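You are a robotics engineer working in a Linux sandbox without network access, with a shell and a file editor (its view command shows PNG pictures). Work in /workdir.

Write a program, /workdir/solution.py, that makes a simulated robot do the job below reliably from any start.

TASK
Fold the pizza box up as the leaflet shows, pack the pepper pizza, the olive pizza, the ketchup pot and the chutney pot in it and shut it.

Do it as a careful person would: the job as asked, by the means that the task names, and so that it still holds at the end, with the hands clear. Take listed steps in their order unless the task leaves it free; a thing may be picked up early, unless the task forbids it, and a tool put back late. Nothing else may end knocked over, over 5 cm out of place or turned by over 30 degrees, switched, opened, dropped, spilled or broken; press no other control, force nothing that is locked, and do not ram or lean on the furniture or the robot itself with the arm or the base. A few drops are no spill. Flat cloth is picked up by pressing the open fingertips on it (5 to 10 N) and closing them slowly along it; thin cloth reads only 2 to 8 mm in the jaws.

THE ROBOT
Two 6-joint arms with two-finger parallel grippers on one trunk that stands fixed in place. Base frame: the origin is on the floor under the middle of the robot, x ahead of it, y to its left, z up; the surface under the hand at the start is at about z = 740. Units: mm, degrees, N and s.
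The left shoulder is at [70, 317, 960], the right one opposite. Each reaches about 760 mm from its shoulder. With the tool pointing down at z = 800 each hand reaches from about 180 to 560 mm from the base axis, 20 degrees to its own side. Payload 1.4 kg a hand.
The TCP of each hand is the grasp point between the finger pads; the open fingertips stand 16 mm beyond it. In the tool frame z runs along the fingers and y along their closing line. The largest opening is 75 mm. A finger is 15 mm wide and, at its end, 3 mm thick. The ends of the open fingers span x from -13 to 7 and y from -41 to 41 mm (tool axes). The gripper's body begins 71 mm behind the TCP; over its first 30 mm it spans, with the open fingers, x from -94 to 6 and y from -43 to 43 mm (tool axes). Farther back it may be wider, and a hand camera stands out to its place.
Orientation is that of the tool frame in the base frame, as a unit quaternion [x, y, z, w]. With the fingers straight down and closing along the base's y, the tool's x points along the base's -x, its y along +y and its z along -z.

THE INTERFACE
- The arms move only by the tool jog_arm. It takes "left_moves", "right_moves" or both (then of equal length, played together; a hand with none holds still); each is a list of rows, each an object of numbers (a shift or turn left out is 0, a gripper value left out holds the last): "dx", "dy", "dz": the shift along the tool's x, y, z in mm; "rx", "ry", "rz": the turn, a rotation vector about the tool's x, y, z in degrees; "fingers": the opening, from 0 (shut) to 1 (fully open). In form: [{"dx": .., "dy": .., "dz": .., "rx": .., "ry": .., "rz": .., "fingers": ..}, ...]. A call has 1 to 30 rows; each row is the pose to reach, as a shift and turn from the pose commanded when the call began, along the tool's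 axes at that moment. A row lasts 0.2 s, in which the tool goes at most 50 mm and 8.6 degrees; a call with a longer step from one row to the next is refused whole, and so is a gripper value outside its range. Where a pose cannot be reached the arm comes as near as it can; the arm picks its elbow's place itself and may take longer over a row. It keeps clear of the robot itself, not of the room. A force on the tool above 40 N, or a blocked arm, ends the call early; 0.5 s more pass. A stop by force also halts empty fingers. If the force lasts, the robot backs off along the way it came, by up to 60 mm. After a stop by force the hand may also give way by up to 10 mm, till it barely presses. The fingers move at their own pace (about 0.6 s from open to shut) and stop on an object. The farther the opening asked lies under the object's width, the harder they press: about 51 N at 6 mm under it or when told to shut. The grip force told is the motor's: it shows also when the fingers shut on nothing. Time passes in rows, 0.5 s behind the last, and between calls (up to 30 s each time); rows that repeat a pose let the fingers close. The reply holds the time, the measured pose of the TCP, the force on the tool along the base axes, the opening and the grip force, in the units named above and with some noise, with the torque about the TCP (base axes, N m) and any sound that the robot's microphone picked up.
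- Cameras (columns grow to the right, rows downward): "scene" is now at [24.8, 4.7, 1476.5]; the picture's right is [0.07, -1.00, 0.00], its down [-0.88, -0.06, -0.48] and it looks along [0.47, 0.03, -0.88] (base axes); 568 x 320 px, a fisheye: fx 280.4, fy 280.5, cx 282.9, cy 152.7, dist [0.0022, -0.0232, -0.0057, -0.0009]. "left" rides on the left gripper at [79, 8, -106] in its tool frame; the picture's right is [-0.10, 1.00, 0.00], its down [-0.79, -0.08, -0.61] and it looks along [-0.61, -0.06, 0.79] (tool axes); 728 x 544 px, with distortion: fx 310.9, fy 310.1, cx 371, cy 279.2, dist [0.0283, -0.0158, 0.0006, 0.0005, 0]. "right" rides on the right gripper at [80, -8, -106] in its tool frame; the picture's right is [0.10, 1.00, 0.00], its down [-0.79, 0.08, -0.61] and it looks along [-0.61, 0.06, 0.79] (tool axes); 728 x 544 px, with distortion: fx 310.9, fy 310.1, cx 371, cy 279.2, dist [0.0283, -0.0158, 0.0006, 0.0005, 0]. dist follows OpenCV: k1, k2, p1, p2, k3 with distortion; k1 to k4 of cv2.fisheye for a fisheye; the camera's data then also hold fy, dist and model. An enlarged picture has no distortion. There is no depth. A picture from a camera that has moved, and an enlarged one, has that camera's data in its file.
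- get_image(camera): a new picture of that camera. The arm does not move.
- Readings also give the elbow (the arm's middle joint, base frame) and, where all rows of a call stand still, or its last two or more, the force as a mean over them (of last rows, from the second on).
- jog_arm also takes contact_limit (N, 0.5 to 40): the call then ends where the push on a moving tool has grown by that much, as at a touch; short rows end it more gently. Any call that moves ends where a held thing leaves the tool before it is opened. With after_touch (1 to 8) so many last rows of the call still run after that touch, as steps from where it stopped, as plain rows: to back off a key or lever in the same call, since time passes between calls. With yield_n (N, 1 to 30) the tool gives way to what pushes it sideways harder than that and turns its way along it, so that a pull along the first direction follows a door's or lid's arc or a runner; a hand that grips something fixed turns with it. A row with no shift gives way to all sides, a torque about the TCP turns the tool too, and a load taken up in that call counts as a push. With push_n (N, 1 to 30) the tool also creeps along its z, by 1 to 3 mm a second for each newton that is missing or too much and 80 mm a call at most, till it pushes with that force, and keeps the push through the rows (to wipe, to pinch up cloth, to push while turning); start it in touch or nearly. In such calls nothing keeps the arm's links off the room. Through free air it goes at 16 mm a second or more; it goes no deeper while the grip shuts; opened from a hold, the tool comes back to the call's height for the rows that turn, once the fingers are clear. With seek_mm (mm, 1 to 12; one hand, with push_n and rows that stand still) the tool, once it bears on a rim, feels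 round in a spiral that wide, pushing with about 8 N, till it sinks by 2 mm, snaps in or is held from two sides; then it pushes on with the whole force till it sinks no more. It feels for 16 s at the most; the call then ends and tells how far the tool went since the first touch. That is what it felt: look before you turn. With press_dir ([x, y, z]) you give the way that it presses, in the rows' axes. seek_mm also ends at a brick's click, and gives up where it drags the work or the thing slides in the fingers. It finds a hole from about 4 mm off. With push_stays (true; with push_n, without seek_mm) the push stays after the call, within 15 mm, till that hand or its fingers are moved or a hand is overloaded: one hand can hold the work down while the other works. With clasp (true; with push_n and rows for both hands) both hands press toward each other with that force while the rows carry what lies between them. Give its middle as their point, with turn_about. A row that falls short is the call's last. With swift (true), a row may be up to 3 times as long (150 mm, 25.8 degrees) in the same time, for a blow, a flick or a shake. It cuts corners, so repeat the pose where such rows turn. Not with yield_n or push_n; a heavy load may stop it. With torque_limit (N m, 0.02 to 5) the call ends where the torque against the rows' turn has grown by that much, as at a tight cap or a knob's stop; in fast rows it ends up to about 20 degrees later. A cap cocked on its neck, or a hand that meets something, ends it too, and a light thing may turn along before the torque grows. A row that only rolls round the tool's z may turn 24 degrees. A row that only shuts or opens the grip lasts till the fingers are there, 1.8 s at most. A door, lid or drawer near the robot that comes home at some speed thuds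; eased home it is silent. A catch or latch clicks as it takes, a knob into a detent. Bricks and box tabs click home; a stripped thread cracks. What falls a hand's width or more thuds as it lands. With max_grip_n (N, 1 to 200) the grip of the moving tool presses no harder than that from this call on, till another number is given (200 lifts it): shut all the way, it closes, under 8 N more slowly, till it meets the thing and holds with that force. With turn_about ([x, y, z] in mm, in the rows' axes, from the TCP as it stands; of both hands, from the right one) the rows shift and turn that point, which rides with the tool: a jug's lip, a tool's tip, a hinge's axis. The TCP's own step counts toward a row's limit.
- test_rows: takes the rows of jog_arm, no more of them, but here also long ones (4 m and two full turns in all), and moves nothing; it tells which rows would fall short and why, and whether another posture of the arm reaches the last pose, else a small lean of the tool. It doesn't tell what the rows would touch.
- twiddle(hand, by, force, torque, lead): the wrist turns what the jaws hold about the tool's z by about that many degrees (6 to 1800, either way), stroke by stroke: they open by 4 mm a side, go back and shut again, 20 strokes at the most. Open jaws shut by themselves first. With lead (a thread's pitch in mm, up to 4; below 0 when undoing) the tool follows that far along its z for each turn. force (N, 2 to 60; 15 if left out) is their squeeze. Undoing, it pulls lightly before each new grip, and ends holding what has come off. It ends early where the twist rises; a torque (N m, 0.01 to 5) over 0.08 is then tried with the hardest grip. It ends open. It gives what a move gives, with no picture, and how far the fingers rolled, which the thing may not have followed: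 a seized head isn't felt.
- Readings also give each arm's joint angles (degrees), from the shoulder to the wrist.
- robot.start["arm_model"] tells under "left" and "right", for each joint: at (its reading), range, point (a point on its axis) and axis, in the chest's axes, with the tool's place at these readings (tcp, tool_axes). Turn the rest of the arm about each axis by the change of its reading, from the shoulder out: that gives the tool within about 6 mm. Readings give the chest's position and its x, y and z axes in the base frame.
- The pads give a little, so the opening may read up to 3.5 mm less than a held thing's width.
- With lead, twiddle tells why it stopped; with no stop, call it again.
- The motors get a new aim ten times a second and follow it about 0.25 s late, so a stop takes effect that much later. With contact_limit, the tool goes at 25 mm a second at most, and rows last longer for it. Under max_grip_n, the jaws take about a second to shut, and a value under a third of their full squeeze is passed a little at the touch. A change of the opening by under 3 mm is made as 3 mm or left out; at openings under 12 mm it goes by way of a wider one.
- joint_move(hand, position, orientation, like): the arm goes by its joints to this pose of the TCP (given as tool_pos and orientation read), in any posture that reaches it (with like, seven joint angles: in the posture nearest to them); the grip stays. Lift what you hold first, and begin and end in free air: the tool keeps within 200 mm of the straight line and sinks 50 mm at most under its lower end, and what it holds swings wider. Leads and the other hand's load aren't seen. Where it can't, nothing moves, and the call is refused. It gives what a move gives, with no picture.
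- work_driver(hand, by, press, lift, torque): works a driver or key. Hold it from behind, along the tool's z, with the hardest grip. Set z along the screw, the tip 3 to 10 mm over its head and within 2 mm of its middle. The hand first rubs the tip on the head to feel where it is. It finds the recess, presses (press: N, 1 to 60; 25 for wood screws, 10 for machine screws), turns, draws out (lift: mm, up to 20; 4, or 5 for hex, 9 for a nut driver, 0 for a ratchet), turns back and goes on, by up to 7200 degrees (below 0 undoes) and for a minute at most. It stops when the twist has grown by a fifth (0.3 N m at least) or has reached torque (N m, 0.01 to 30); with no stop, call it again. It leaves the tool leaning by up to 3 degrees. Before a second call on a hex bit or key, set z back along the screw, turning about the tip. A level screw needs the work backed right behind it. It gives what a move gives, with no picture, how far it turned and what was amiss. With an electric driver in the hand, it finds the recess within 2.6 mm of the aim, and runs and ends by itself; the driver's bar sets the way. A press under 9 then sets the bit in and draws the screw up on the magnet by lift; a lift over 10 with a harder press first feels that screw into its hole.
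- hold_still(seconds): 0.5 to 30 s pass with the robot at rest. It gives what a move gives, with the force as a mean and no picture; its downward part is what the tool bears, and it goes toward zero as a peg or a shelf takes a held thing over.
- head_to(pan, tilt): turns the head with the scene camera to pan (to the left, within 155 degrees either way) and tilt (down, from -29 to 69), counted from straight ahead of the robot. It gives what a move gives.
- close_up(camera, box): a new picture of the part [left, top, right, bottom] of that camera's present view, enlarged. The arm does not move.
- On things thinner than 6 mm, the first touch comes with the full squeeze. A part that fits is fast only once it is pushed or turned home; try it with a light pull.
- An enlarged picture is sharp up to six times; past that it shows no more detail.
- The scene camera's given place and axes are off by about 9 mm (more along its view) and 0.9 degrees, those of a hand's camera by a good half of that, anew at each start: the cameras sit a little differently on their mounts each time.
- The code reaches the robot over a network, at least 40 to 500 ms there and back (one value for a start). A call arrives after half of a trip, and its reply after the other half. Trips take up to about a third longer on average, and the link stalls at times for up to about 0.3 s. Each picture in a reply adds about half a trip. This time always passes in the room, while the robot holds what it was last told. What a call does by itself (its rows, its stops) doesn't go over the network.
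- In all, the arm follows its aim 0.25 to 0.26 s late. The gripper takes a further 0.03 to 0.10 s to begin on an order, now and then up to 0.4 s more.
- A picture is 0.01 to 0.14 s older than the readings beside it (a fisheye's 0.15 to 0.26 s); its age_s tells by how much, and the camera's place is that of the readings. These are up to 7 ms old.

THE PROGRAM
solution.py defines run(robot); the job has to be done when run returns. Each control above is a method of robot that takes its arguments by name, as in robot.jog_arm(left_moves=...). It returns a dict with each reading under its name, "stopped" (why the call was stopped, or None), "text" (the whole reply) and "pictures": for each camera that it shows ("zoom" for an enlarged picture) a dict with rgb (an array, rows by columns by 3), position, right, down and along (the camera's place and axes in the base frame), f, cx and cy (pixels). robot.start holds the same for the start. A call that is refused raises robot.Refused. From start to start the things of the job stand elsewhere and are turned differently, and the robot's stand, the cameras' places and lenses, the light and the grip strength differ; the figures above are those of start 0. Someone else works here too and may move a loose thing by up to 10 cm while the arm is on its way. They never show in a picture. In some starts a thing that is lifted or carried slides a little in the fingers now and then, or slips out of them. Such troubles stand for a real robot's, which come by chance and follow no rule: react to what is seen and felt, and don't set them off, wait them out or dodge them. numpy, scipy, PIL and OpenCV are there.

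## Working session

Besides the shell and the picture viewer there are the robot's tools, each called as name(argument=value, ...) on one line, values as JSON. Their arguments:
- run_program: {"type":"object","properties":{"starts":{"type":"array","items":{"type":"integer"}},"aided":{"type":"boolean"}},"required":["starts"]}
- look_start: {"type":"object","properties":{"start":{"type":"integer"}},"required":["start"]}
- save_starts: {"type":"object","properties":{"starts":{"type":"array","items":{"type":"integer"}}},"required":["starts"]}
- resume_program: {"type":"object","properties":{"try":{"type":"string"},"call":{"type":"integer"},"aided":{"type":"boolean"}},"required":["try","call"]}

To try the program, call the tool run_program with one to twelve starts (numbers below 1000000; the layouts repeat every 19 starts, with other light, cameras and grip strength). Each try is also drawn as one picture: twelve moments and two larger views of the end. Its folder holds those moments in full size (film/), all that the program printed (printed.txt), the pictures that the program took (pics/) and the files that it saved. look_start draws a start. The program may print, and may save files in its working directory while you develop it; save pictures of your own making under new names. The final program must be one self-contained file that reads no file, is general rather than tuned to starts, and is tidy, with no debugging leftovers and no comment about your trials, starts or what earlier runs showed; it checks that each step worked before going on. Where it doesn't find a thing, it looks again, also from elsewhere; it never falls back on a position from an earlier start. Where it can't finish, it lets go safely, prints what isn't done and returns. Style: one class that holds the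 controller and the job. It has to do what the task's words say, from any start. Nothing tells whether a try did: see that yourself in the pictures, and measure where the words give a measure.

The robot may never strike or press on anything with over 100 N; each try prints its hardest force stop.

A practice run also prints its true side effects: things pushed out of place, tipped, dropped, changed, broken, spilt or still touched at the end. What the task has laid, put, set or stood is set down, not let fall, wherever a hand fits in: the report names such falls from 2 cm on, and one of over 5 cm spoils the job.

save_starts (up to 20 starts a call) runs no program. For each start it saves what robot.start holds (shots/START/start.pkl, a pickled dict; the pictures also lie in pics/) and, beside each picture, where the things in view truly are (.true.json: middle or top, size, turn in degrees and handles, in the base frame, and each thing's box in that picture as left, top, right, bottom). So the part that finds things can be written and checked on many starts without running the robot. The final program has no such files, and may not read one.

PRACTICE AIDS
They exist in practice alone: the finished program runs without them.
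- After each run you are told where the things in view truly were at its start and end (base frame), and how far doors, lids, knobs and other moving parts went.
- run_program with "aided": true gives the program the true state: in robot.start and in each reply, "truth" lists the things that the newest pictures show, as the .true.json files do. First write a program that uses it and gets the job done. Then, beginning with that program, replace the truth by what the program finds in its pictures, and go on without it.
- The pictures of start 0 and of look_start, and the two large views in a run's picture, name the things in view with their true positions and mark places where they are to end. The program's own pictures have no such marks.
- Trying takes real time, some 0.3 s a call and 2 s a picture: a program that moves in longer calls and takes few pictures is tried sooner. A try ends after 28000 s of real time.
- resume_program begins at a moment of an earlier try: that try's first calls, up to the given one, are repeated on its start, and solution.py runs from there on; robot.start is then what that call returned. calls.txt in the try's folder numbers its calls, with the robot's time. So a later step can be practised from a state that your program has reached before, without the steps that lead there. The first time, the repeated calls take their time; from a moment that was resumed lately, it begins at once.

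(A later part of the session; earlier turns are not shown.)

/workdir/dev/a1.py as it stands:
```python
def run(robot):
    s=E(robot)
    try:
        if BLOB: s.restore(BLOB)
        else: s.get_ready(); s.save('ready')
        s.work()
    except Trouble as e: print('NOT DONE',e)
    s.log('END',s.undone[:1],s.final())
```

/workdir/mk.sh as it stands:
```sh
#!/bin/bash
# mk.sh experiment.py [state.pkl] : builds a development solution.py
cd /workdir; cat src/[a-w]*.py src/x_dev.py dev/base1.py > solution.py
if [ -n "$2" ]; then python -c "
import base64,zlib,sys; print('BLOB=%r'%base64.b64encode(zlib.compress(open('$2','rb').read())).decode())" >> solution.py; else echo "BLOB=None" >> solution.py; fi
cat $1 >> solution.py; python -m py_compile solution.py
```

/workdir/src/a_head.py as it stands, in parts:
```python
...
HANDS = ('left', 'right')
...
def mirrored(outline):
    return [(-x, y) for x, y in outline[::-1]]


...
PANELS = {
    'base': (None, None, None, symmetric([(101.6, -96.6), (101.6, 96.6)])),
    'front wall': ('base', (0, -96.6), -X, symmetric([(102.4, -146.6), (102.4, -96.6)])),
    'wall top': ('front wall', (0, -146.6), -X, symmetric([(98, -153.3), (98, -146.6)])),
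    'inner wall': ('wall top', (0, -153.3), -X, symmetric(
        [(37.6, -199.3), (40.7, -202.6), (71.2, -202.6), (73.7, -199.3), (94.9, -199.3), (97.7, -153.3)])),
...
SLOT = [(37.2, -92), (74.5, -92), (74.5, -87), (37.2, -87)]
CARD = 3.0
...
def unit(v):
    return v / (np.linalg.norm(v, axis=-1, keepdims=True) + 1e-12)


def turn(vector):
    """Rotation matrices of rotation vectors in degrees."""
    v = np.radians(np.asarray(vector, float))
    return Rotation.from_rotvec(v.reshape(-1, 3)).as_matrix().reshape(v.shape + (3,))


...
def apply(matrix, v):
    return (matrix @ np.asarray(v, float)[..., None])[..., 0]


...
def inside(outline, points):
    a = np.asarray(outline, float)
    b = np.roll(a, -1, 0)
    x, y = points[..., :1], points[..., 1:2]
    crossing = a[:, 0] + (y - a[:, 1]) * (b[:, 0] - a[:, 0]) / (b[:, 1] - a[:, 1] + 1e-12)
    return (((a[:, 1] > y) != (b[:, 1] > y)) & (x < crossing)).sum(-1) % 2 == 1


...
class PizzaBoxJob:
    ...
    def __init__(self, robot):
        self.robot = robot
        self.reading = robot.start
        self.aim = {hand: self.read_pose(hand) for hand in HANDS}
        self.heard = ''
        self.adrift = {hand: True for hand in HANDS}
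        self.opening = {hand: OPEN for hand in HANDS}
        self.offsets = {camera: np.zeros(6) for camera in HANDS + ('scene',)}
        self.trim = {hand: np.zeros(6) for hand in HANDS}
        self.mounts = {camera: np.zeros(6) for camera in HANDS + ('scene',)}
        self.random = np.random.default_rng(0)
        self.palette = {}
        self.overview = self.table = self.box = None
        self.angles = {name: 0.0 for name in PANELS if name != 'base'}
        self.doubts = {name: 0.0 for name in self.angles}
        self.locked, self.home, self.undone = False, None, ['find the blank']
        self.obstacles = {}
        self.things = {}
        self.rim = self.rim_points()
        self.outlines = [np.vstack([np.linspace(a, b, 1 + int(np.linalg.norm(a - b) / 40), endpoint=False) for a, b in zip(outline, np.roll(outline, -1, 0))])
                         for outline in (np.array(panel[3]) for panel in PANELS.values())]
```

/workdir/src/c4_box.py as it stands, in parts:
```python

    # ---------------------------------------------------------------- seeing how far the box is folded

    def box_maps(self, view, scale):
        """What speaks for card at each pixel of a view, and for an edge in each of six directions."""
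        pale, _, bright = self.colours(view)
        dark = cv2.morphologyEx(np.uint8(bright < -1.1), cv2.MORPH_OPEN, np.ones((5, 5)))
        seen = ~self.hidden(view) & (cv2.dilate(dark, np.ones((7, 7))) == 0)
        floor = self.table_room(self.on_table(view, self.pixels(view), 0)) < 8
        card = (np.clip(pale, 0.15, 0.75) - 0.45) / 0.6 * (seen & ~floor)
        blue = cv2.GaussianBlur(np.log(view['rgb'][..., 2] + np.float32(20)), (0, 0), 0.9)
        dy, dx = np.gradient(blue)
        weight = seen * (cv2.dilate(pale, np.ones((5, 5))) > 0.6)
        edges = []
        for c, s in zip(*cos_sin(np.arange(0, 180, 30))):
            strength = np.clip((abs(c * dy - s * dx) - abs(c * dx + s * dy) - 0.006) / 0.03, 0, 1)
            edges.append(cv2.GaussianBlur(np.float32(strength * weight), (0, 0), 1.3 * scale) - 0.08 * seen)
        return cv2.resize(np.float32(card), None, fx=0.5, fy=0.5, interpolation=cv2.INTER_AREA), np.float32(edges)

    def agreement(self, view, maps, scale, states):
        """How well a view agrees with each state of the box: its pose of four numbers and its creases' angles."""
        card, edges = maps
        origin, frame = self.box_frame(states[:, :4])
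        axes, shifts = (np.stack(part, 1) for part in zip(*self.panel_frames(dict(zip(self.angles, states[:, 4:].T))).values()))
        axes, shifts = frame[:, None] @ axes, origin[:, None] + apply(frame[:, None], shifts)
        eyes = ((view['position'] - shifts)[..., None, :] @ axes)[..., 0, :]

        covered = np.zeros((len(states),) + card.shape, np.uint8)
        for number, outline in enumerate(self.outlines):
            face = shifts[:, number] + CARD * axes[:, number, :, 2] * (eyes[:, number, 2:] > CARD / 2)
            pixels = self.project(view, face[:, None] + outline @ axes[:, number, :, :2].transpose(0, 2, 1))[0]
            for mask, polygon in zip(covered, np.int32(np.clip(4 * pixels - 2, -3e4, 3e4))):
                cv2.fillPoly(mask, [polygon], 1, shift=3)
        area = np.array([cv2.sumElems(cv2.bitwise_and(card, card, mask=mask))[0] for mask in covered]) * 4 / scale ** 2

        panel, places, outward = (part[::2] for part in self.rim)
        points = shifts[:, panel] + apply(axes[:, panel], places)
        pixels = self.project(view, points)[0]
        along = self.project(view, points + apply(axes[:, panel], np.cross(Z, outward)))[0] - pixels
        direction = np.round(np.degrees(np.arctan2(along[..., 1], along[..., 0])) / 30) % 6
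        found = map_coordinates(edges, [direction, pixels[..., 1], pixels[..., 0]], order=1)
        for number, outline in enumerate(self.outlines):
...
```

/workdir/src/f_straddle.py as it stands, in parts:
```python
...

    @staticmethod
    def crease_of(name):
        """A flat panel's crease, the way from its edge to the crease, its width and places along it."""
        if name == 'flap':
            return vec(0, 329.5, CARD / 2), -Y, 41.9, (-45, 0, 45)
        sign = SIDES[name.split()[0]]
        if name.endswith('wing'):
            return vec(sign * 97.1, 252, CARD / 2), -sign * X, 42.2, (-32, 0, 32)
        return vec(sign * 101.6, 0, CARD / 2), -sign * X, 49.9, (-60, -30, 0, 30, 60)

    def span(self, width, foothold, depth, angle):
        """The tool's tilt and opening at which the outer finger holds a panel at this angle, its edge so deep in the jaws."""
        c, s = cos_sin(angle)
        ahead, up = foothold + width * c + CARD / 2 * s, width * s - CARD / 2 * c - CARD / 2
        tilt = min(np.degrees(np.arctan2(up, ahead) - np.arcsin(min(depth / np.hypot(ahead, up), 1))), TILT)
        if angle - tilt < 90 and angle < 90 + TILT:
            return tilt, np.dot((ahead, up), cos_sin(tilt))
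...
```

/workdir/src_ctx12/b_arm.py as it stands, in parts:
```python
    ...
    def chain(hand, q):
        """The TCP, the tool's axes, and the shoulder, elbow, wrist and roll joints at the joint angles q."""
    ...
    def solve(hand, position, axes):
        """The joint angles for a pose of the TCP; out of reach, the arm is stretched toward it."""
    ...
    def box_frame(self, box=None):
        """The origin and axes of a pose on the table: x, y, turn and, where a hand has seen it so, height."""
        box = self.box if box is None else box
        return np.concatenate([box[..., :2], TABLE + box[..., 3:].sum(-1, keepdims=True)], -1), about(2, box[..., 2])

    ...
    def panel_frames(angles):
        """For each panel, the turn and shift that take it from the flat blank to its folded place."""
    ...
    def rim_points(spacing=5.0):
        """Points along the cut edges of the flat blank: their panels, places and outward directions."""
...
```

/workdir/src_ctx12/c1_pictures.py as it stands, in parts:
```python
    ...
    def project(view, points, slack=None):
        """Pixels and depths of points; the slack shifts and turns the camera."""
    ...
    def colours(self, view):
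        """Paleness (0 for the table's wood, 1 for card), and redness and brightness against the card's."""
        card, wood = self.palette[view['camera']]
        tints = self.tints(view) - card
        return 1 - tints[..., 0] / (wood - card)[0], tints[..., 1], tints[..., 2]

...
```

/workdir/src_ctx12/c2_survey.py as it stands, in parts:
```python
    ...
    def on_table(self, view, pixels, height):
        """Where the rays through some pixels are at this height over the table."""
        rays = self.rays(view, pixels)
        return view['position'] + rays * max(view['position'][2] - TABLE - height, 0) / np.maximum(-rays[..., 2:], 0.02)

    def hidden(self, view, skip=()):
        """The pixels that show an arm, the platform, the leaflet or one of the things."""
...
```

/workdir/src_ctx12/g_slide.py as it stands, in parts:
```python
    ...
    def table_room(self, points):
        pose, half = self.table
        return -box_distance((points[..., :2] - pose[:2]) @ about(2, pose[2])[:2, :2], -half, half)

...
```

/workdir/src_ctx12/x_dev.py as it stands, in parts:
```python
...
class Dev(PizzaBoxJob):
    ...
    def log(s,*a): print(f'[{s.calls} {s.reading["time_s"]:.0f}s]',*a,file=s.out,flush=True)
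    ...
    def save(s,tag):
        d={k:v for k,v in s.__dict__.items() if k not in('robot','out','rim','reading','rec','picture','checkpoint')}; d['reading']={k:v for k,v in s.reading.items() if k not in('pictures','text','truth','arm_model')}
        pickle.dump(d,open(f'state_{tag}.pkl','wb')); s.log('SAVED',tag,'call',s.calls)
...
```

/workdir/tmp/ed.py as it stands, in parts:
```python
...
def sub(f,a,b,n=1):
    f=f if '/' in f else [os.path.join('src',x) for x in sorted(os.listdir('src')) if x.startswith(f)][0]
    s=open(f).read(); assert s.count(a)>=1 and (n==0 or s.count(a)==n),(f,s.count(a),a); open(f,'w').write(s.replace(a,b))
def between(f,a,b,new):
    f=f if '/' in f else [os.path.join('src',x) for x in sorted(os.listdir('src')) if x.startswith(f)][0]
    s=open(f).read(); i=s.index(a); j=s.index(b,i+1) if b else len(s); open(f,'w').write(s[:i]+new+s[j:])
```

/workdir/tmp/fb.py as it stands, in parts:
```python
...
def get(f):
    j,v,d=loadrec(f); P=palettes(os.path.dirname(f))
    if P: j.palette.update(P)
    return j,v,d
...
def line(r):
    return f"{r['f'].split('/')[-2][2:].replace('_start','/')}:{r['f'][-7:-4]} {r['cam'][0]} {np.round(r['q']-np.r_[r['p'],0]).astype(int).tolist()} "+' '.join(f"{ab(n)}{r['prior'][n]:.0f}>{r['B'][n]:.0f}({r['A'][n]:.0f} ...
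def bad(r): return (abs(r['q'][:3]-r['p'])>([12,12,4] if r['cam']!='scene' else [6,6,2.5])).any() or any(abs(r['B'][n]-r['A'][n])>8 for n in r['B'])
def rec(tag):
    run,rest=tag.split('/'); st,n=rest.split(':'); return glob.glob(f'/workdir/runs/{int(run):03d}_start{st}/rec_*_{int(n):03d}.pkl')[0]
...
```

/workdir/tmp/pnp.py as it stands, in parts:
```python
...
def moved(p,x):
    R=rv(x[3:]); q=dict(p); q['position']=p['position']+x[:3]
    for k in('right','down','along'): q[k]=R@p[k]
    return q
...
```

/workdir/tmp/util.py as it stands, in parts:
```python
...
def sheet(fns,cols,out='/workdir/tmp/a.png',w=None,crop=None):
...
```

```bash
cd /workdir/tmp && cat > p2.py <<'E'
from ed import *
between('b_', "    @staticmethod\n    def rim_points", None, '''    @staticmethod
    def border_points(spacing=5.0):
        """Points round all panels of the flat blank: their panels, places and outward directions, and the panels
        whose creases they lie on (0 at a cut edge)."""
        borders = []
        loops = [(number, panel[3], 1) for number, panel in enumerate(PANELS.values())] + [(0, SLOT, -1), (0, mirrored(SLOT), -1)]
        for number, outline, sign in loops:
            for a, b in zip(np.array(outline), np.roll(outline, -1, 0)):
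                count = max(1, int(np.linalg.norm(b - a) / spacing))
                points = a + (b - a) * (np.arange(count)[:, None] + 0.5) / count
                normal = sign * unit(b - a)[::-1] * [1, -1]
                creases = np.max([inside(panel[3], points + 0.7 * normal) * (other != number) * max(other, number)
                                  for other, panel in enumerate(PANELS.values())], 0)
                borders += [(number, np.r_[point, CARD / 2], np.r_[normal, 0], crease) for point, crease in zip(points, creases)]
        return [np.array(column) for column in zip(*borders)]
''')
sub('a_', "        self.rim = self.rim_points()\n", "        self.borders = self.border_points()\n        self.rim = [column[self.borders[3] == 0] for column in self.borders[:3]]\n")
sub('x_', "'out','rim',", "'out','rim','borders',")
open('src/c4_box.py','w').write('''
    # ---------------------------------------------------------------- seeing how far the box is folded

    def box_maps(self, view):
        """What speaks for card at each pixel of a view; and its blue, its paleness and which pixels count."""
        pale, _, bright = self.colours(view)
        dark = cv2.morphologyEx(np.uint8(bright < -1.1), cv2.MORPH_OPEN, np.ones((7, 7)))
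        seen = ~self.hidden(view) & (cv2.dilate(dark, np.ones((9, 9))) == 0)
        floor = self.table_room(self.on_table(view, self.pixels(view), 0)) < 8
        card = np.float32((np.clip(pale, 0.15, 0.75) - 0.45) / 0.6 * (seen & ~floor))
        blue = cv2.GaussianBlur(np.log(view['rgb'][..., 2] + np.float32(20)), (0, 0), 1.0)
        return cv2.resize(card, None, fx=0.5, fy=0.5, interpolation=cv2.INTER_AREA), np.float32(np.dstack([blue, np.clip(pale / 0.3 - 0.8, 0, 1), seen]))

    def placed_panels(self, view, states):
        """The panels' axes and shifts in the room, and the camera's place in their frames, for some states of the box:
        four numbers of its pose, two of a tilt that stands for the error of a hand's camera, and the creases' angles."""
        origin, frame = self.box_frame(states[:, :4])
        pivot, tilt = view['position'] + 140 * view['axes'][:, 2], turn(states[:, 4:6] @ np.eye(2, 3))
        origin, frame = pivot + apply(tilt, origin - pivot), tilt @ frame
        axes, shifts = (np.stack(part, 1) for part in zip(*self.panel_frames(dict(zip(self.angles, states[:, 6:].T))).values()))
        axes, shifts = frame[:, None] @ axes, origin[:, None] + apply(frame[:, None], shifts)
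        return axes, shifts, ((view['position'] - shifts)[..., None, :] @ axes)[..., 0, :]

    def edge_evidence(self, view, image, borders, states, width):
        """For each state of the box and each point of its borders: the point on the face that the camera sees, its pixel,
        the way across the edge there, how much it counts, how sure an edge lies within about a width, and how far off."""
        panel, places, outward, crease = borders
        axes, shifts, eyes = self.placed_panels(view, states)
        faces = places + CARD / 2 * Z * np.sign(eyes[:, panel, 2:] - CARD / 2)
        points, inner, ahead = (shifts[:, panel] + apply(axes[:, panel], faces + step) for step in (0, -outward, np.cross(Z, outward)))
        pixels, depth = self.project(view, points)
        along = self.project(view, ahead)[0] - pixels
        across = unit(along)[..., ::-1] * [1, -1]
        facing = ((pixels - self.project(view, inner)[0]) * across).sum(-1) * depth / view['f'][0]
        across *= np.sign(facing)[..., None]
        folded = np.where(crease > 0, 0.5 * np.clip((abs(states[:, 5 + crease]) - 8) / 20, 0, 1), 1)
        weight = folded * np.minimum(np.linalg.norm(along, axis=-1), 1.6) * np.clip(6 * abs(facing), 0.3, 1) * (depth > 40)
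        for number, outline in enumerate(self.outlines):
            local, eye = (points - shifts[:, number, None]) @ axes[:, number] - CARD / 2 * Z, eyes[:, number, None]
            crossing = local[..., :2] + (eye - local)[..., :2] * local[..., 2:] / (local[..., 2:] - eye[..., 2:] + 1e-6)
            weight *= ~((local[..., 2] * np.sign(eye[..., 2]) < -2) & ((crossing > outline.min(0)) & (crossing < outline.max(0))).all(-1))

        offsets = np.linspace(-1, 1, 17) * max(2.2 * width, 8)
        line = np.float32(np.clip(pixels[..., None, :] + offsets[:, None] * across[..., None, :], -9, 9999)).reshape(len(states), -1, 2)
        blue, pale, seen = np.moveaxis(cv2.remap(image, line, None, cv2.INTER_LINEAR).reshape(*weight.shape, -1, 3), -1, 0)
        step = np.log1p(np.maximum(abs(blue[..., :-2] - blue[..., 2:]) - 0.012, 0) / 0.03) / 2.5
        polarity = np.where((blue[..., :-2] < blue[..., 2:]) & (crease == 0)[:, None], 0.3, 1)
        support = step ** 2 * polarity * pale[..., :-2] * seen[..., :-2] * seen[..., 2:] * np.exp(-(offsets[1:-1] / width) ** 2 / 2)
        total = support.sum(-1) + 1e-6
        return points, across, weight * seen[..., 8], total / (total + 0.25), support @ offsets[1:-1] / total

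    def card_agreement(self, view, card, states):
        """How well the box's outline in each state covers what looks like card."""
        axes, shifts, eyes = self.placed_panels(view, states)
        covered = np.zeros((len(states),) + card.shape, np.uint8)
        for number, outline in enumerate(self.outlines):
            face = shifts[:, number] + CARD * axes[:, number, :, 2] * (eyes[:, number, 2:] > CARD / 2)
            pixels = self.project(view, face[:, None] + outline @ axes[:, number, :, :2].transpose(0, 2, 1))[0]
            for mask, polygon in zip(covered, np.int32(np.clip(4 * pixels - 2, -3e4, 3e4))):
                cv2.fillPoly(mask, [polygon], 1, shift=3)
        return np.array([cv2.sumElems(cv2.bitwise_and(card, card, mask=mask))[0] for mask in covered])

    def fit_box(self, view, doubts, doubt=8.0):
        """The pose and the angles of the box that agree best with a view. The doubts tell by how much the angles
        of some creases may have changed, the doubt how far the box may have moved."""
        card, image = self.box_maps(view)
        near = view['camera'] in HANDS
        expected = np.r_[self.box[:3], 0, 0, 0, list(self.angles.values())]
        spread = np.r_[doubt, doubt, doubt / 2.5, (3, 1.2, 1.2) if near else (0.5, 0.1, 0.1), [max(doubts[name], 0.1) for name in self.angles]]
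        free = np.flatnonzero(spread > 0.4)
        states = expected + spread * self.random.normal(size=(48, len(spread))) * np.r_[[0.5] * 3, [0] * 3, np.where(spread[6:] > 3, 1.1, 0)]
        states[0] = expected
        borders = [column[::2] for column in self.borders]
        borders = [column[self.edge_evidence(view, image, borders, states[:24], 2)[2].any(0)] for column in borders]

        for width, keep in ((12, 48), (9, 48), (6, 48), (4, 14), (3, 14), (2.5, 5), (2, 5), (2, 1)):
            points, across, weight, sure, offset = self.edge_evidence(view, image, borders, states, width)
            scores = (weight * (sure - 0.2)).sum(1) - np.log1p(((states - expected) / spread) ** 2).sum(1)
            if keep < len(states):
                scores += self.card_agreement(view, card, states) / 25
            if keep == 1:
                break
            best = np.argsort(-scores)[:keep]
            states, across, weight, offset = states[best], across[best], (weight * sure)[best] / (2 + width) ** 2, offset[best]
            probes = states[:, None] + np.vstack([0 * spread, 0.1 * np.eye(len(spread))[free]])
            axes, shifts, _ = self.placed_panels(view, probes.reshape(-1, len(spread)))
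            pixels = self.project(view, shifts[:, borders[0]] + apply(axes[:, borders[0]], borders[1]))[0].reshape(keep, len(free) + 1, -1, 2)
            slopes = ((pixels[:, 1:] - pixels[:, :1]) * across[:, None]).sum(-1) / 0.1
            stiffness = 1 / (spread ** 2 + (states - expected) ** 2)[:, free]
            normal = slopes * weight[:, None] @ slopes.transpose(0, 2, 1) + np.eye(len(free)) * (stiffness + 0.003)[:, None]
            pull = apply(slopes, weight * offset) + stiffness * (expected - states)[:, free]
            states[:, free] += np.linalg.solve(normal, pull[..., None])[..., 0]
            states[:, 6:] = np.clip(states[:, 6:], -60, 135)
        best = scores.argmax()
        return states[best, :4], dict(zip(self.angles, states[best, 6:])), (weight * sure)[best].sum() / (weight[best].sum() + 1) * 100
''')
E
python p2.py; cd ..; ./mk.sh dev/a1.py; cd tmp; head -9 dbg.py; time python fb.py '072_start7' && grep BAD fb.txt | cut -c5-110 | head -70
```

```text
import sys,pickle,numpy as np,cv2,os,io
sys.path.insert(0,'/workdir'); import solution as S
from util import sheet
from solution import *
class Rb:
    Refused=Exception
    def __init__(s,r): s.start=r
def loadstate(p,cls=None):
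    d=pickle.load(open(p,'rb')); j=(cls or S.PizzaBoxJob)(Rb(d['reading'])); j.__dict__.update(d); j.note=j.log=lambda *a:print(*a); return j
scene 14 bad 3 median err [0.37 1.32 0.24 0.03] t 0.6
hand 45 bad 4 median err [1.55 1.15 0.43 0.87] t 0.5
2/7:021 r [1, -3, 0, -2] LS23>31(18) LFE0>-3(0) LBE0>-1(0) s81
2/7:033 r [0, -1, -1, -1] LS102>89(88) LFE-1>-2(-14) LBE-1>-14(-14) s79
2/7:034 r [1, 0, -1, 0] LS102>93(92) LFE-14>-14(-31) LBE-14>-31(-31) s76
2/7:038 r [-5, 1, 0, 0] RS102>88(87) RFE0>-9(-10) RBE0>0(-10) s83
2/7:053 s [0, 2, 0, 0] FW50>50(52) WT80>74(43) IW30>35(65) LFE79>79(86) s86
2/7:056 s [0, 2, 0, 0] FW50>50(52) WT80>74(43) IW30>35(66) s86
2/7:059 s [1, 1, -1, 0] FW50>50(52) WT80>74(43) IW30>35(66) s86
real	0m18.171s
user	0m33.294s
sys	0m0.902s
```

```bash
cd /workdir/tmp && time python fb.py '07[12]_start*' && grep BAD fb.txt | cut -c5-110 | head -50
```

```text
scene 92 bad 9 median err [0.54 0.86 0.28 0.02] t 0.6
hand 276 bad 18 median err [1.63 1.1  0.35 0.68] t 0.5
1/10:002 s [3, 0, 0, 0] LS0>0(17) s89
1/10:031 s [1, 0, 1, 0] LS89>89(88) LFE77>89(78) s87
1/2:019 r [11, -7, 0, 0] LS62>70(32) LFE1>1(1) LBE0>-2(0) s42
1/2:024 r [1, -1, 0, -1] LS105>88(88) LFE-12>-3(-11) LBE-12>-12(-11) s79
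1/5:011 r [-5, 0, -1, -1] RS105>87(88) RFE-0>-11(-11) RBE-0>-0(-12) s84
1/5:016 l [2, 4, -1, 0] LFE-13>2(-13) s77
1/7:004 r [-5, 0, 0, 0] RS56>48(31) RFE0>-2(0) RBE0>0(0) s68
1/7:032 s [2, 2, -1, 0] FW0>0(12) s84
1/9:008 r [-2, 0, 0, -1] LS98>88(88) LFE-0>-1(-12) LBE-0>-14(-13) s83
1/9:009 r [-1, -1, 0, -2] LS105>91(91) LFE-12>-13(-25) LBE-13>-26(-25) s78
1/9:019 r [-3, 0, 0, 0] RS95>86(87) RFE-0>-12(-12) RBE0>0(-12) s85
1/9:020 r [-3, 1, 0, -1] RS105>91(91) RFE-12>-23(-23) RBE-12>-13(-23) s84
2/5:009 r [-3, 0, 0, -1] RS102>95(96) RFE-1>-29(-43) RBE-1>-1(-43) s84
2/5:017 r [0, 1, 0, 0] LS102>95(95) LFE-12>-12(-41) LBE-12>-41(-41) s83
2/5:029 l [-1, -1, -1, 0] FW30>34(31) WT1>4(12) IW1>4(1) s83
2/5:030 s [2, -1, 0, 0] FW50>88(90) WT80>124(79) IW30>57(100) s85
2/5:036 s [2, -1, 0, 0] FW50>88(90) WT80>127(79) IW30>60(100) s81
2/7:021 r [1, -3, 0, -2] LS23>31(18) LFE0>-3(0) LBE0>-1(0) s81
2/7:033 r [0, -1, -1, -1] LS102>89(88) LFE-1>-2(-14) LBE-1>-14(-14) s79
2/7:034 r [1, 0, -1, 0] LS102>93(92) LFE-14>-14(-31) LBE-14>-31(-31) s76
2/7:038 r [-5, 1, 0, 0] RS102>88(87) RFE0>-9(-10) RBE0>0(-10) s83
2/7:053 s [0, 2, 0, 0] FW50>50(52) WT80>74(43) IW30>35(65) LFE79>79(86) s86
2/7:056 s [0, 2, 0, 0] FW50>50(52) WT80>74(43) IW30>35(66) s86
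2/7:059 s [1, 1, -1, 0] FW50>50(52) WT80>74(43) IW30>35(66) s86
2/9:023 r [-4, 1, 1, 0] RS102>87(88) RFE-1>-10(-10) RBE0>-0(-11) s86
2/9:024 r [-3, 0, 0, -1] RS102>89(90) RFE-10>-19(-19) RBE-11>-11(-19) s83
2/9:043 s [0, -2, 0, 0] FW50>87(90) WT80>90(81) IW30>95(98) s83
real	1m42.812s
user	3m18.562s
sys	0m3.069s
```

```bash
cd /workdir/tmp && time python fb.py '066_start12,066_start3,065_start8,065_start0' && grep BAD fb.txt | cut -c5-120 | head -90
```

```text
scene 113 bad 37 median err [1.27 0.69 0.27 0.02] t 0.6
hand 235 bad 74 median err [1.74 1.31 0.35 1.05] t 0.5
5/0:005 s [0, -2, 0, 0] LS16>40(19) s87
5/0:009 l [0, 1, 0, -1] LS95>87(89) LFE0>0(-14) LBE0>0(-14) s78
5/0:010 s [0, -1, 0, 0] LS89>88(89) LFE0>0(-14) LBE0>0(-14) s84
5/0:011 l [-2, 2, 0, -1] LFE0>0(-14) LBE0>0(-14) s86
5/0:012 s [0, -2, 0, 0] LFE0>0(-14) LBE0>0(-14) s87
5/0:013 l [-2, 0, 0, -1] LFE0>0(-14) LBE0>0(-14) s88
5/0:014 l [-2, 3, 0, 0] RS26>4(3) LFE0>0(-14) LBE0>0(-14) s92
5/0:015 l [-2, 3, 0, 0] RS29>12(11) LFE0>0(-14) LBE0>0(-14) s87
5/0:016 l [-4, 1, -1, 0] RS32>22(23) LFE0>0(-14) LBE0>0(-14) s76
5/0:017 l [-2, 2, 0, 0] RS58>41(36) LFE0>0(-12) LBE0>0(-14) s78
5/0:018 l [-1, 2, 0, 1] RS87>76(76) LFE0>0(-12) LBE0>0(-14) s77
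5/0:019 l [0, 2, 1, 1] RS95>81(83) LFE0>0(-8) LBE0>0(-14) s84
5/0:020 s [4, -2, 0, 0] RS83>84(83) LFE0>0(-8) LBE0>0(-14) s82
5/0:021 r [2, 6, 0, -2] LFE0>0(-8) LBE0>0(-14) s50
5/0:022 l [0, 1, 0, -1] LFE0>1(-6) LBE0>0(-14) s84
5/0:023 s [3, -2, 0, 0] LS89>91(89) LFE85>86(86) LBE0>0(-14) s82
5/0:024 r [0, 2, 0, -1] LBE0>0(-14) s52
5/0:025 l [1, 2, 0, 0] RFE-1>-0(-1) LBE0>0(-14) s83
5/0:026 s [1, -2, 0, 0] RS83>86(83) RFE85>89(86) LBE0>0(-14) s82
5/0:027 l [0, 3, 0, 0] LBE0>0(-14) s75
5/0:028 l [-2, 5, 0, -1] WT26>1(0) LBE0>0(-14) s76
5/0:029 l [-1, 3, 0, -1] WT26>14(9) LBE0>0(-14) s76
5/0:030 l [-1, 2, 0, -1] WT30>27(18) LBE0>0(-14) s75
5/0:031 l [-1, 3, 0, 1] WT38>39(33) IW0>0(6) LBE0>0(-14) s72
5/0:032 l [-2, 4, 0, 1] WT89>83(79) IW0>0(7) LBE0>0(-14) s67
5/0:033 l [-1, 3, 0, 1] WT94>92(87) IW0>0(7) LBE0>0(-14) s71
5/0:034 s [2, -2, 0, 0] WT87>94(87) IW0>0(7) LBE0>0(-14) s81
5/0:035 r [1, 0, 0, -1] LBE0>0(-14) s65
5/0:036 l [3, 1, 0, -2] LBE0>0(-14) s81
5/0:037 l [2, 1, 0, 1] FW19>12(16) WT87>102(72) LBE0>0(-14) s68
5/0:038 s [2, -1, 0, 0] LBE0>0(-14) s77
5/0:039 l [-1, 0, 0, 0] LBE0>0(-14) s71
5/0:040 r [-3, 1, 0, -2] LBE0>-1(-14) s58
5/0:050 r [16, 5, -2, -5] RBE-1>1(-1) s58
5/0:056 r [1, -5, 0, -2] RBE85>69(84) s48
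5/0:062 r [6, -14, 1, 0] LW77>62(34) s24
5/0:065 r [-4, 0, 0, -2] F59>59(45) LW90>125(88) s50
5/0:066 r [-5, -1, 1, -1] F59>59(45) LW105>123(103) s52
5/0:067 s [0, -1, 0, 0] F59>52(45) LW103>119(103) s83
5/0:100 s [1, 0, -1, 0] BW47>2(0) L36>-2(-0) F46>45(20) s80
5/0:101 l [4, -3, -1, 2] BW47>43(0) L36>39(-0) F46>47(20) s52
5/0:104 s [1, -1, -1, 0] BW88>69(-0) L90>23(0) F85>69(20) s50
5/8:005 r [-6, -1, 1, 0] LS95>84(85) LFE0>0(-8) LBE0>0(-8) s75
5/8:006 s [1, -1, 0, 0] LS85>85(85) LFE0>0(-8) LBE0>0(-8) s88
5/8:007 l [-5, -1, 0, 0] LFE0>0(-8) LBE0>0(-8) s60
5/8:008 l [-8, -1, -1, 3] RS26>13(14) LFE0>0(-8) LBE0>0(-8) s47
5/8:009 l [-7, 0, -1, 1] RS34>33(30) LFE0>0(-8) LBE0>0(-8) s45
5/8:010 s [0, 0, 0, 0] RS30>64(98) LFE0>0(-8) LBE0>0(-8) s86
5/8:011 r [1, -1, 0, 0] LFE0>0(-8) LBE0>0(-8) s72
5/8:012 r [-3, 1, 0, 1] RS86>76(79) LFE0>0(-8) LBE0>0(-8) s78
5/8:013 r [-3, 3, 0, 0] RS94>80(83) RFE0>0(-8) RBE0>0(-8) LFE0>0(-8) LBE0>0(-8) s82
5/8:014 r [-2, 3, 1, 0] RS93>80(84) RFE0>0(-9) RBE0>0(-9) LFE0>0(-8) LBE0>0(-8) s82
5/8:015 r [-2, 3, 0, 0] RS95>88(90) RFE0>0(-23) RBE0>0(-23) LFE0>0(-8) LBE0>0(-8) s80
5/8:016 s [2, -1, 0, 0] RS90>92(90) RFE0>0(-23) RBE0>0(-23) LFE0>0(-8) LBE0>0(-8) s84
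5/8:017 l [6, -5, 1, -4] RFE0>0(-23) RBE0>0(-23) LFE0>0(-8) LBE0>0(-8) s57
5/8:018 s [2, -2, -1, 0] RFE0>0(-23) RBE0>0(-23) LFE0>0(-8) LBE0>0(-8) s86
5/8:019 r [0, 1, 0, 0] RBE0>0(-23) LFE0>0(-8) LBE0>0(-8) s65
5/8:020 l [-1, 4, -1, -2] RBE0>0(-23) LFE0>3(-8) LBE0>0(-8) s63
5/8:021 s [2, -2, 0, 0] RBE0>0(-23) LS85>87(86) LFE85>87(85) LBE0>0(-8) s85
5/8:022 r [-1, 1, 0, -1] RBE0>0(-23) LBE0>0(-8) s76
5/8:023 l [1, 3, 0, -1] RFE-23>-23(-23) RBE0>0(-23) LBE0>0(-8) s64
5/8:024 s [2, -2, 0, 0] RS90>89(90) RFE85>88(85) RBE0>0(-23) LBE0>0(-8) s83
5/8:025 l [2, 1, 1, -3] RBE0>0(-23) LBE0>0(-8) s54
5/8:026 l [0, 1, 0, -1] WT26>3(3) RBE0>0(-23) LBE0>0(-8) s66
5/8:027 l [1, 1, 0, -1] WT29>16(12) RBE0>0(-23) LBE0>0(-8) s67
5/8:028 l [0, 1, 0, -1] WT32>23(17) RBE0>0(-23) LBE0>0(-8) s57
5/8:029 l [0, 1, 0, -1] WT37>30(22) IW0>0(8) RBE0>0(-23) LBE0>0(-8) s56
5/8:030 l [-1, 1, 0, -1] WT82>82(74) IW0>0(10) RBE0>0(-23) LBE0>0(-8) s53
5/8:031 l [1, 1, 1, -1] WT96>94(85) IW0>0(10) RBE0>0(-23) LBE0>0(-8) s50
5/8:032 s [2, -3, 0, 0] WT85>94(85) IW0>0(10) RBE0>0(-23) LBE0>0(-8) s82
5/8:033 r [-1, 1, 1, -2] IW0>0(10) RBE0>0(-23) LBE0>0(-8) s76
5/8:034 l [-3, -13, 0, -9] IW0>0(10) RBE0>0(-23) LBE0>0(-8) s32
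5/8:035 l [1, 0, 0, -2] FW19>9(8) WT85>82(74) IW0>0(8) RBE0>0(-23) LBE0>0(-8) s52
5/8:036 s [4, 0, 0, 0] RBE0>0(-23) LBE0>0(-8) s77
5/8:037 l [12, -6, 0, -9] RBE0>0(-23) LBE0>0(-8) s44
5/8:038 r [-1, 0, 1, -3] RBE0>0(-23) LBE0>0(-8) s69
5/8:039 s [3, 0, 0, 0] RBE0>0(-23) LBE58>53(57) s78
5/8:040 l [4, 0, 0, -5] RBE0>0(-23) s53
5/8:041 s [-4, 0, -7, 0] RBE0>0(-23) s56
5/8:042 l [4, 0, 0, -5] RBE0>0(-23) s54
5/8:043 s [2, -1, 0, 0] RBE0>0(-23) s82
5/8:044 l [1, -1, -1, -4] RBE0>0(-23) s47
5/8:045 r [1, -1, -1, -1] RBE0>0(-23) LBE58>53(57) s80
5/8:046 s [3, 0, 0, 0] RBE0>0(-23) LBE85>84(86) s82
5/8:047 r [-1, 3, 0, 0] RBE0>0(-23) s78
5/8:048 l [5, -23, -2, -16] RBE0>-2(-23) s33
5/8:053 l [7, -17, -3, 1] RBE-23>-3(-23) s51
5/8:102 s [-1, -2, 0, 0] BW88>88(88) L90>92(93) F85>48(87) s86
6/12:006 r [-3, 1, 0, 1] RS95>87(86) RFE-0>-12(-12) RBE-0>-1(-12) s83
6/12:017 l [1, 4, 0, -1] LFE-11>2(-11) s74
real	1m39.906s
user	3m11.631s
sys	0m2.656s
```

```bash
cd /workdir/tmp && python - <<'E'
s=open('fb.py').read()
s=s.replace("if r['doubts'][n]>3 or abs(r['B'][n]-r['A'][n])>6)","if r['doubts'][n]>3)")
s=s.replace("any(abs(r['B'][n]-r['A'][n])>8 for n in r['B'])","any(abs(r['B'][n]-r['A'][n])>(16 if 'ear' in n else 8) for n in r['B'] if r['doubts'][n]>3)")
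open('fb.py','w').write(s)
E
python fb.py show 4 400 71/2:019 71/7:004 65/0:005 65/0:065 65/0:062 65/0:067 65/8:034 65/8:048 65/8:041 65/8:053 65/0:050 65/8:102 >/dev/null
```

```text
(no output)
```

View /workdir/tmp/a.png

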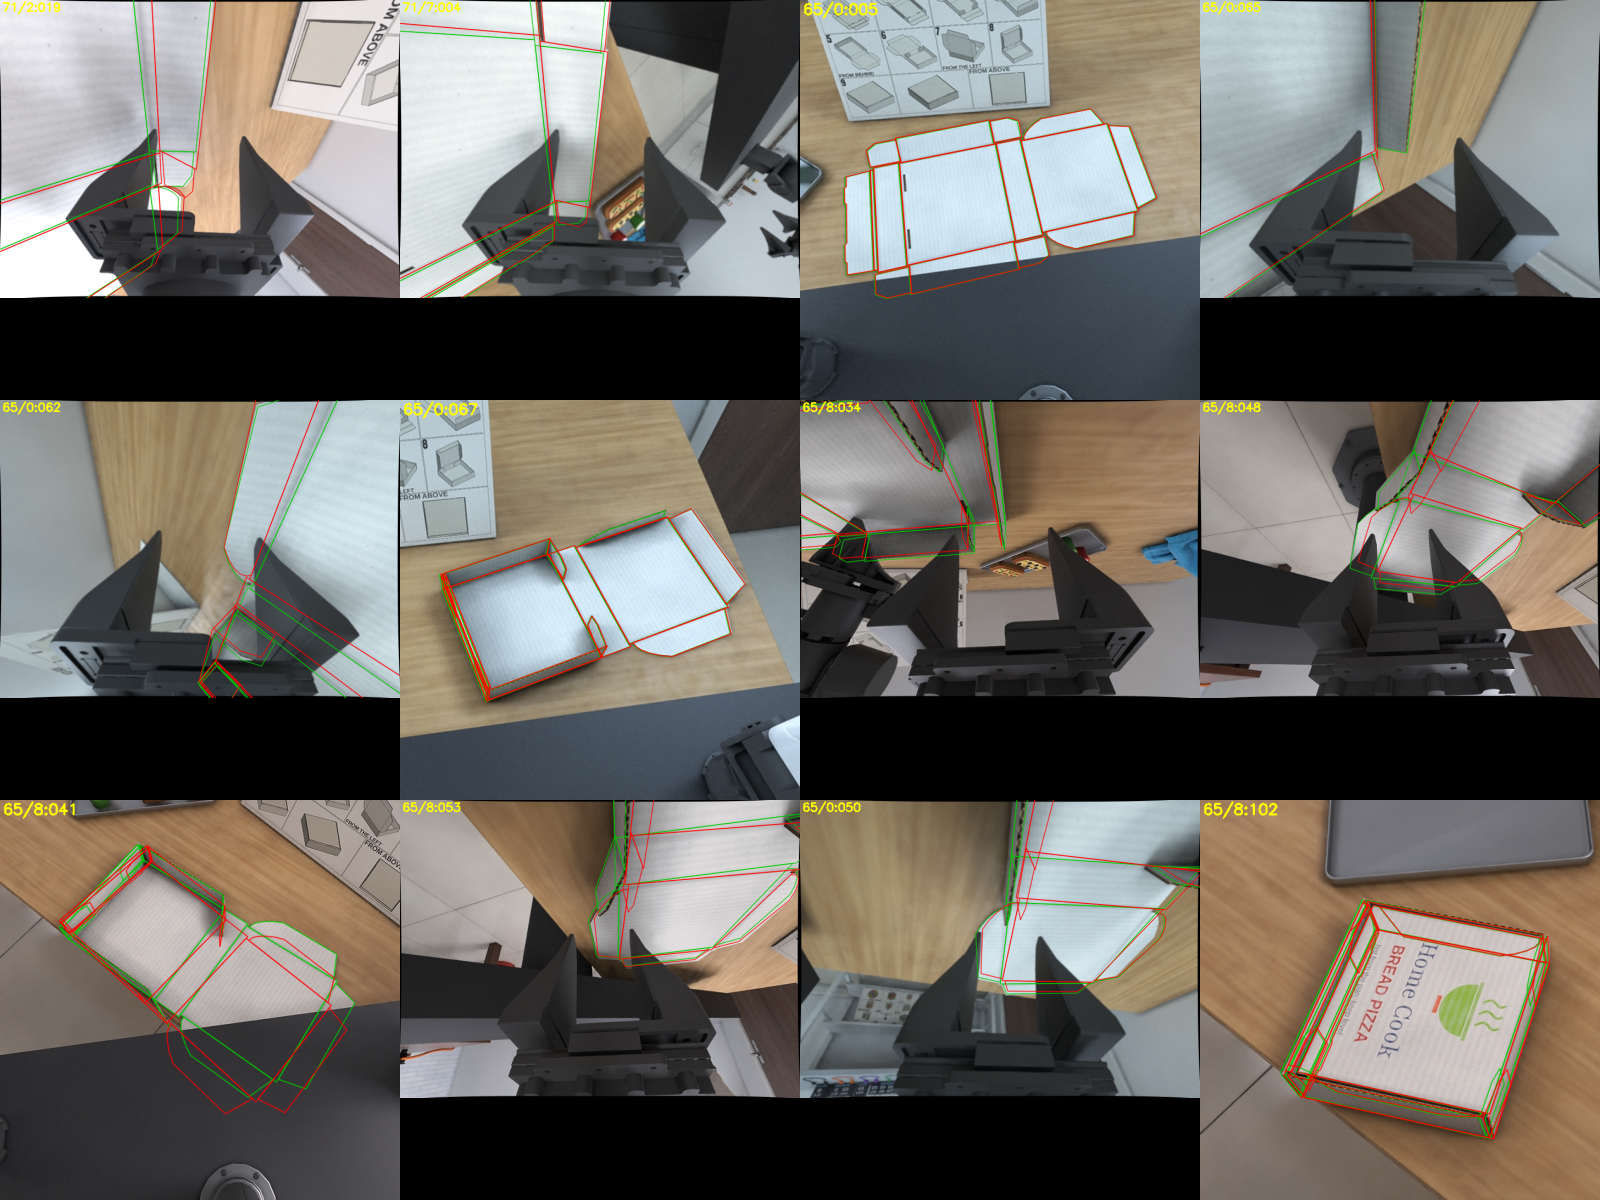

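```bash
cd /workdir/tmp && cat > fm.py <<'E'
from fb import *
ims=[]
for t in sys.argv[1:]:
    j,v,d=get(rec(t)); card,im=j.box_maps(v); pale=j.colours(v)[0]
    ims+=[v['rgb'][...,::-1].copy(),cv2.cvtColor(np.uint8(np.clip(cv2.resize(card,None,fx=2,fy=2)+.5,0,1)*255),cv2.COLOR_GRAY2BGR)]
sheet(ims,4,w=380)
E
python fm.py 65/0:065 65/0:067 65/8:048 65/8:034
cat > fp.py <<'E'
from fb import *
from multiprocessing import Pool
def test(f):
    j,v,d=get(f)
    n=d['undone'][9:]
    if d['kind']!='box' or n not in j.angles or n not in d['tang']: return []
    A=d['tang'][n]; out=[]
    if v['camera']!='scene': z=j.chain(v['camera'],d['q'][v['camera']])[0][2]-756
    else: z=-1
    for e in(22,-18):
        j.angles=dict(j.angles,**{n:max(A+e,0)}); q,B,sc=j.fit_box(v,dict(j.doubts,**{n:25})); out.append((f,z,A,B[n]-A,n))
    return out
if __name__=='__main__':
    fs=sorted(sum((glob.glob('/workdir/runs/'+g+'/rec_*.pkl') for g in sys.argv[1].split(',')),[]))
    with Pool(2) as P: R=sum(P.map(test,fs,4),[])
    for nm,lo,hi in(('scene',-2,-.5),('low',0,45),('high',45,200)):
        for a,b in((-5,8),(8,22),(22,45),(45,78),(78,130)):
            e=np.array([r[3] for r in R if lo<r[1]<=hi and a<=r[2]<b])
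            if len(e): print(nm,(a,b),len(e),'med',np.median(e).round(1),'>8:',(abs(e)>8).sum(),np.sort(e[abs(e)>8]).round().astype(int)[::max(1,(abs(e)>8).sum()//8)])
E
time python fp.py '072_start[579],071_start[279]'
```

```text
scene (-5, 8) 20 med 1.1 >8: 4 [-26 -25 -22 -21]
scene (8, 22) 4 med -0.0 >8: 1 [62]
scene (22, 45) 6 med 5.9 >8: 3 [12 13 17]
scene (45, 78) 8 med -1.8 >8: 0 []
scene (78, 130) 50 med 0.7 >8: 0 []
low (-5, 8) 26 med -0.0 >8: 2 [44 44]
low (8, 22) 24 med 0.1 >8: 5 [11 12 30 35 35]
low (22, 45) 34 med 1.5 >8: 3 [-11  -9  27]
low (45, 78) 4 med 0.5 >8: 0 []
low (78, 130) 66 med -0.5 >8: 0 []
high (-5, 8) 68 med -0.2 >8: 10 [-29 -27 -22   9  12  13  15  22  22  26]
high (8, 22) 8 med 0.5 >8: 0 []
high (22, 45) 28 med 1.8 >8: 3 [-12  13  17]
high (45, 78) 10 med -3.3 >8: 2 [-31 -26]
high (78, 130) 56 med 0.2 >8: 4 [12 27 28 35]
real	1m52.663s
user	3m39.595s
sys	0m2.890s
```

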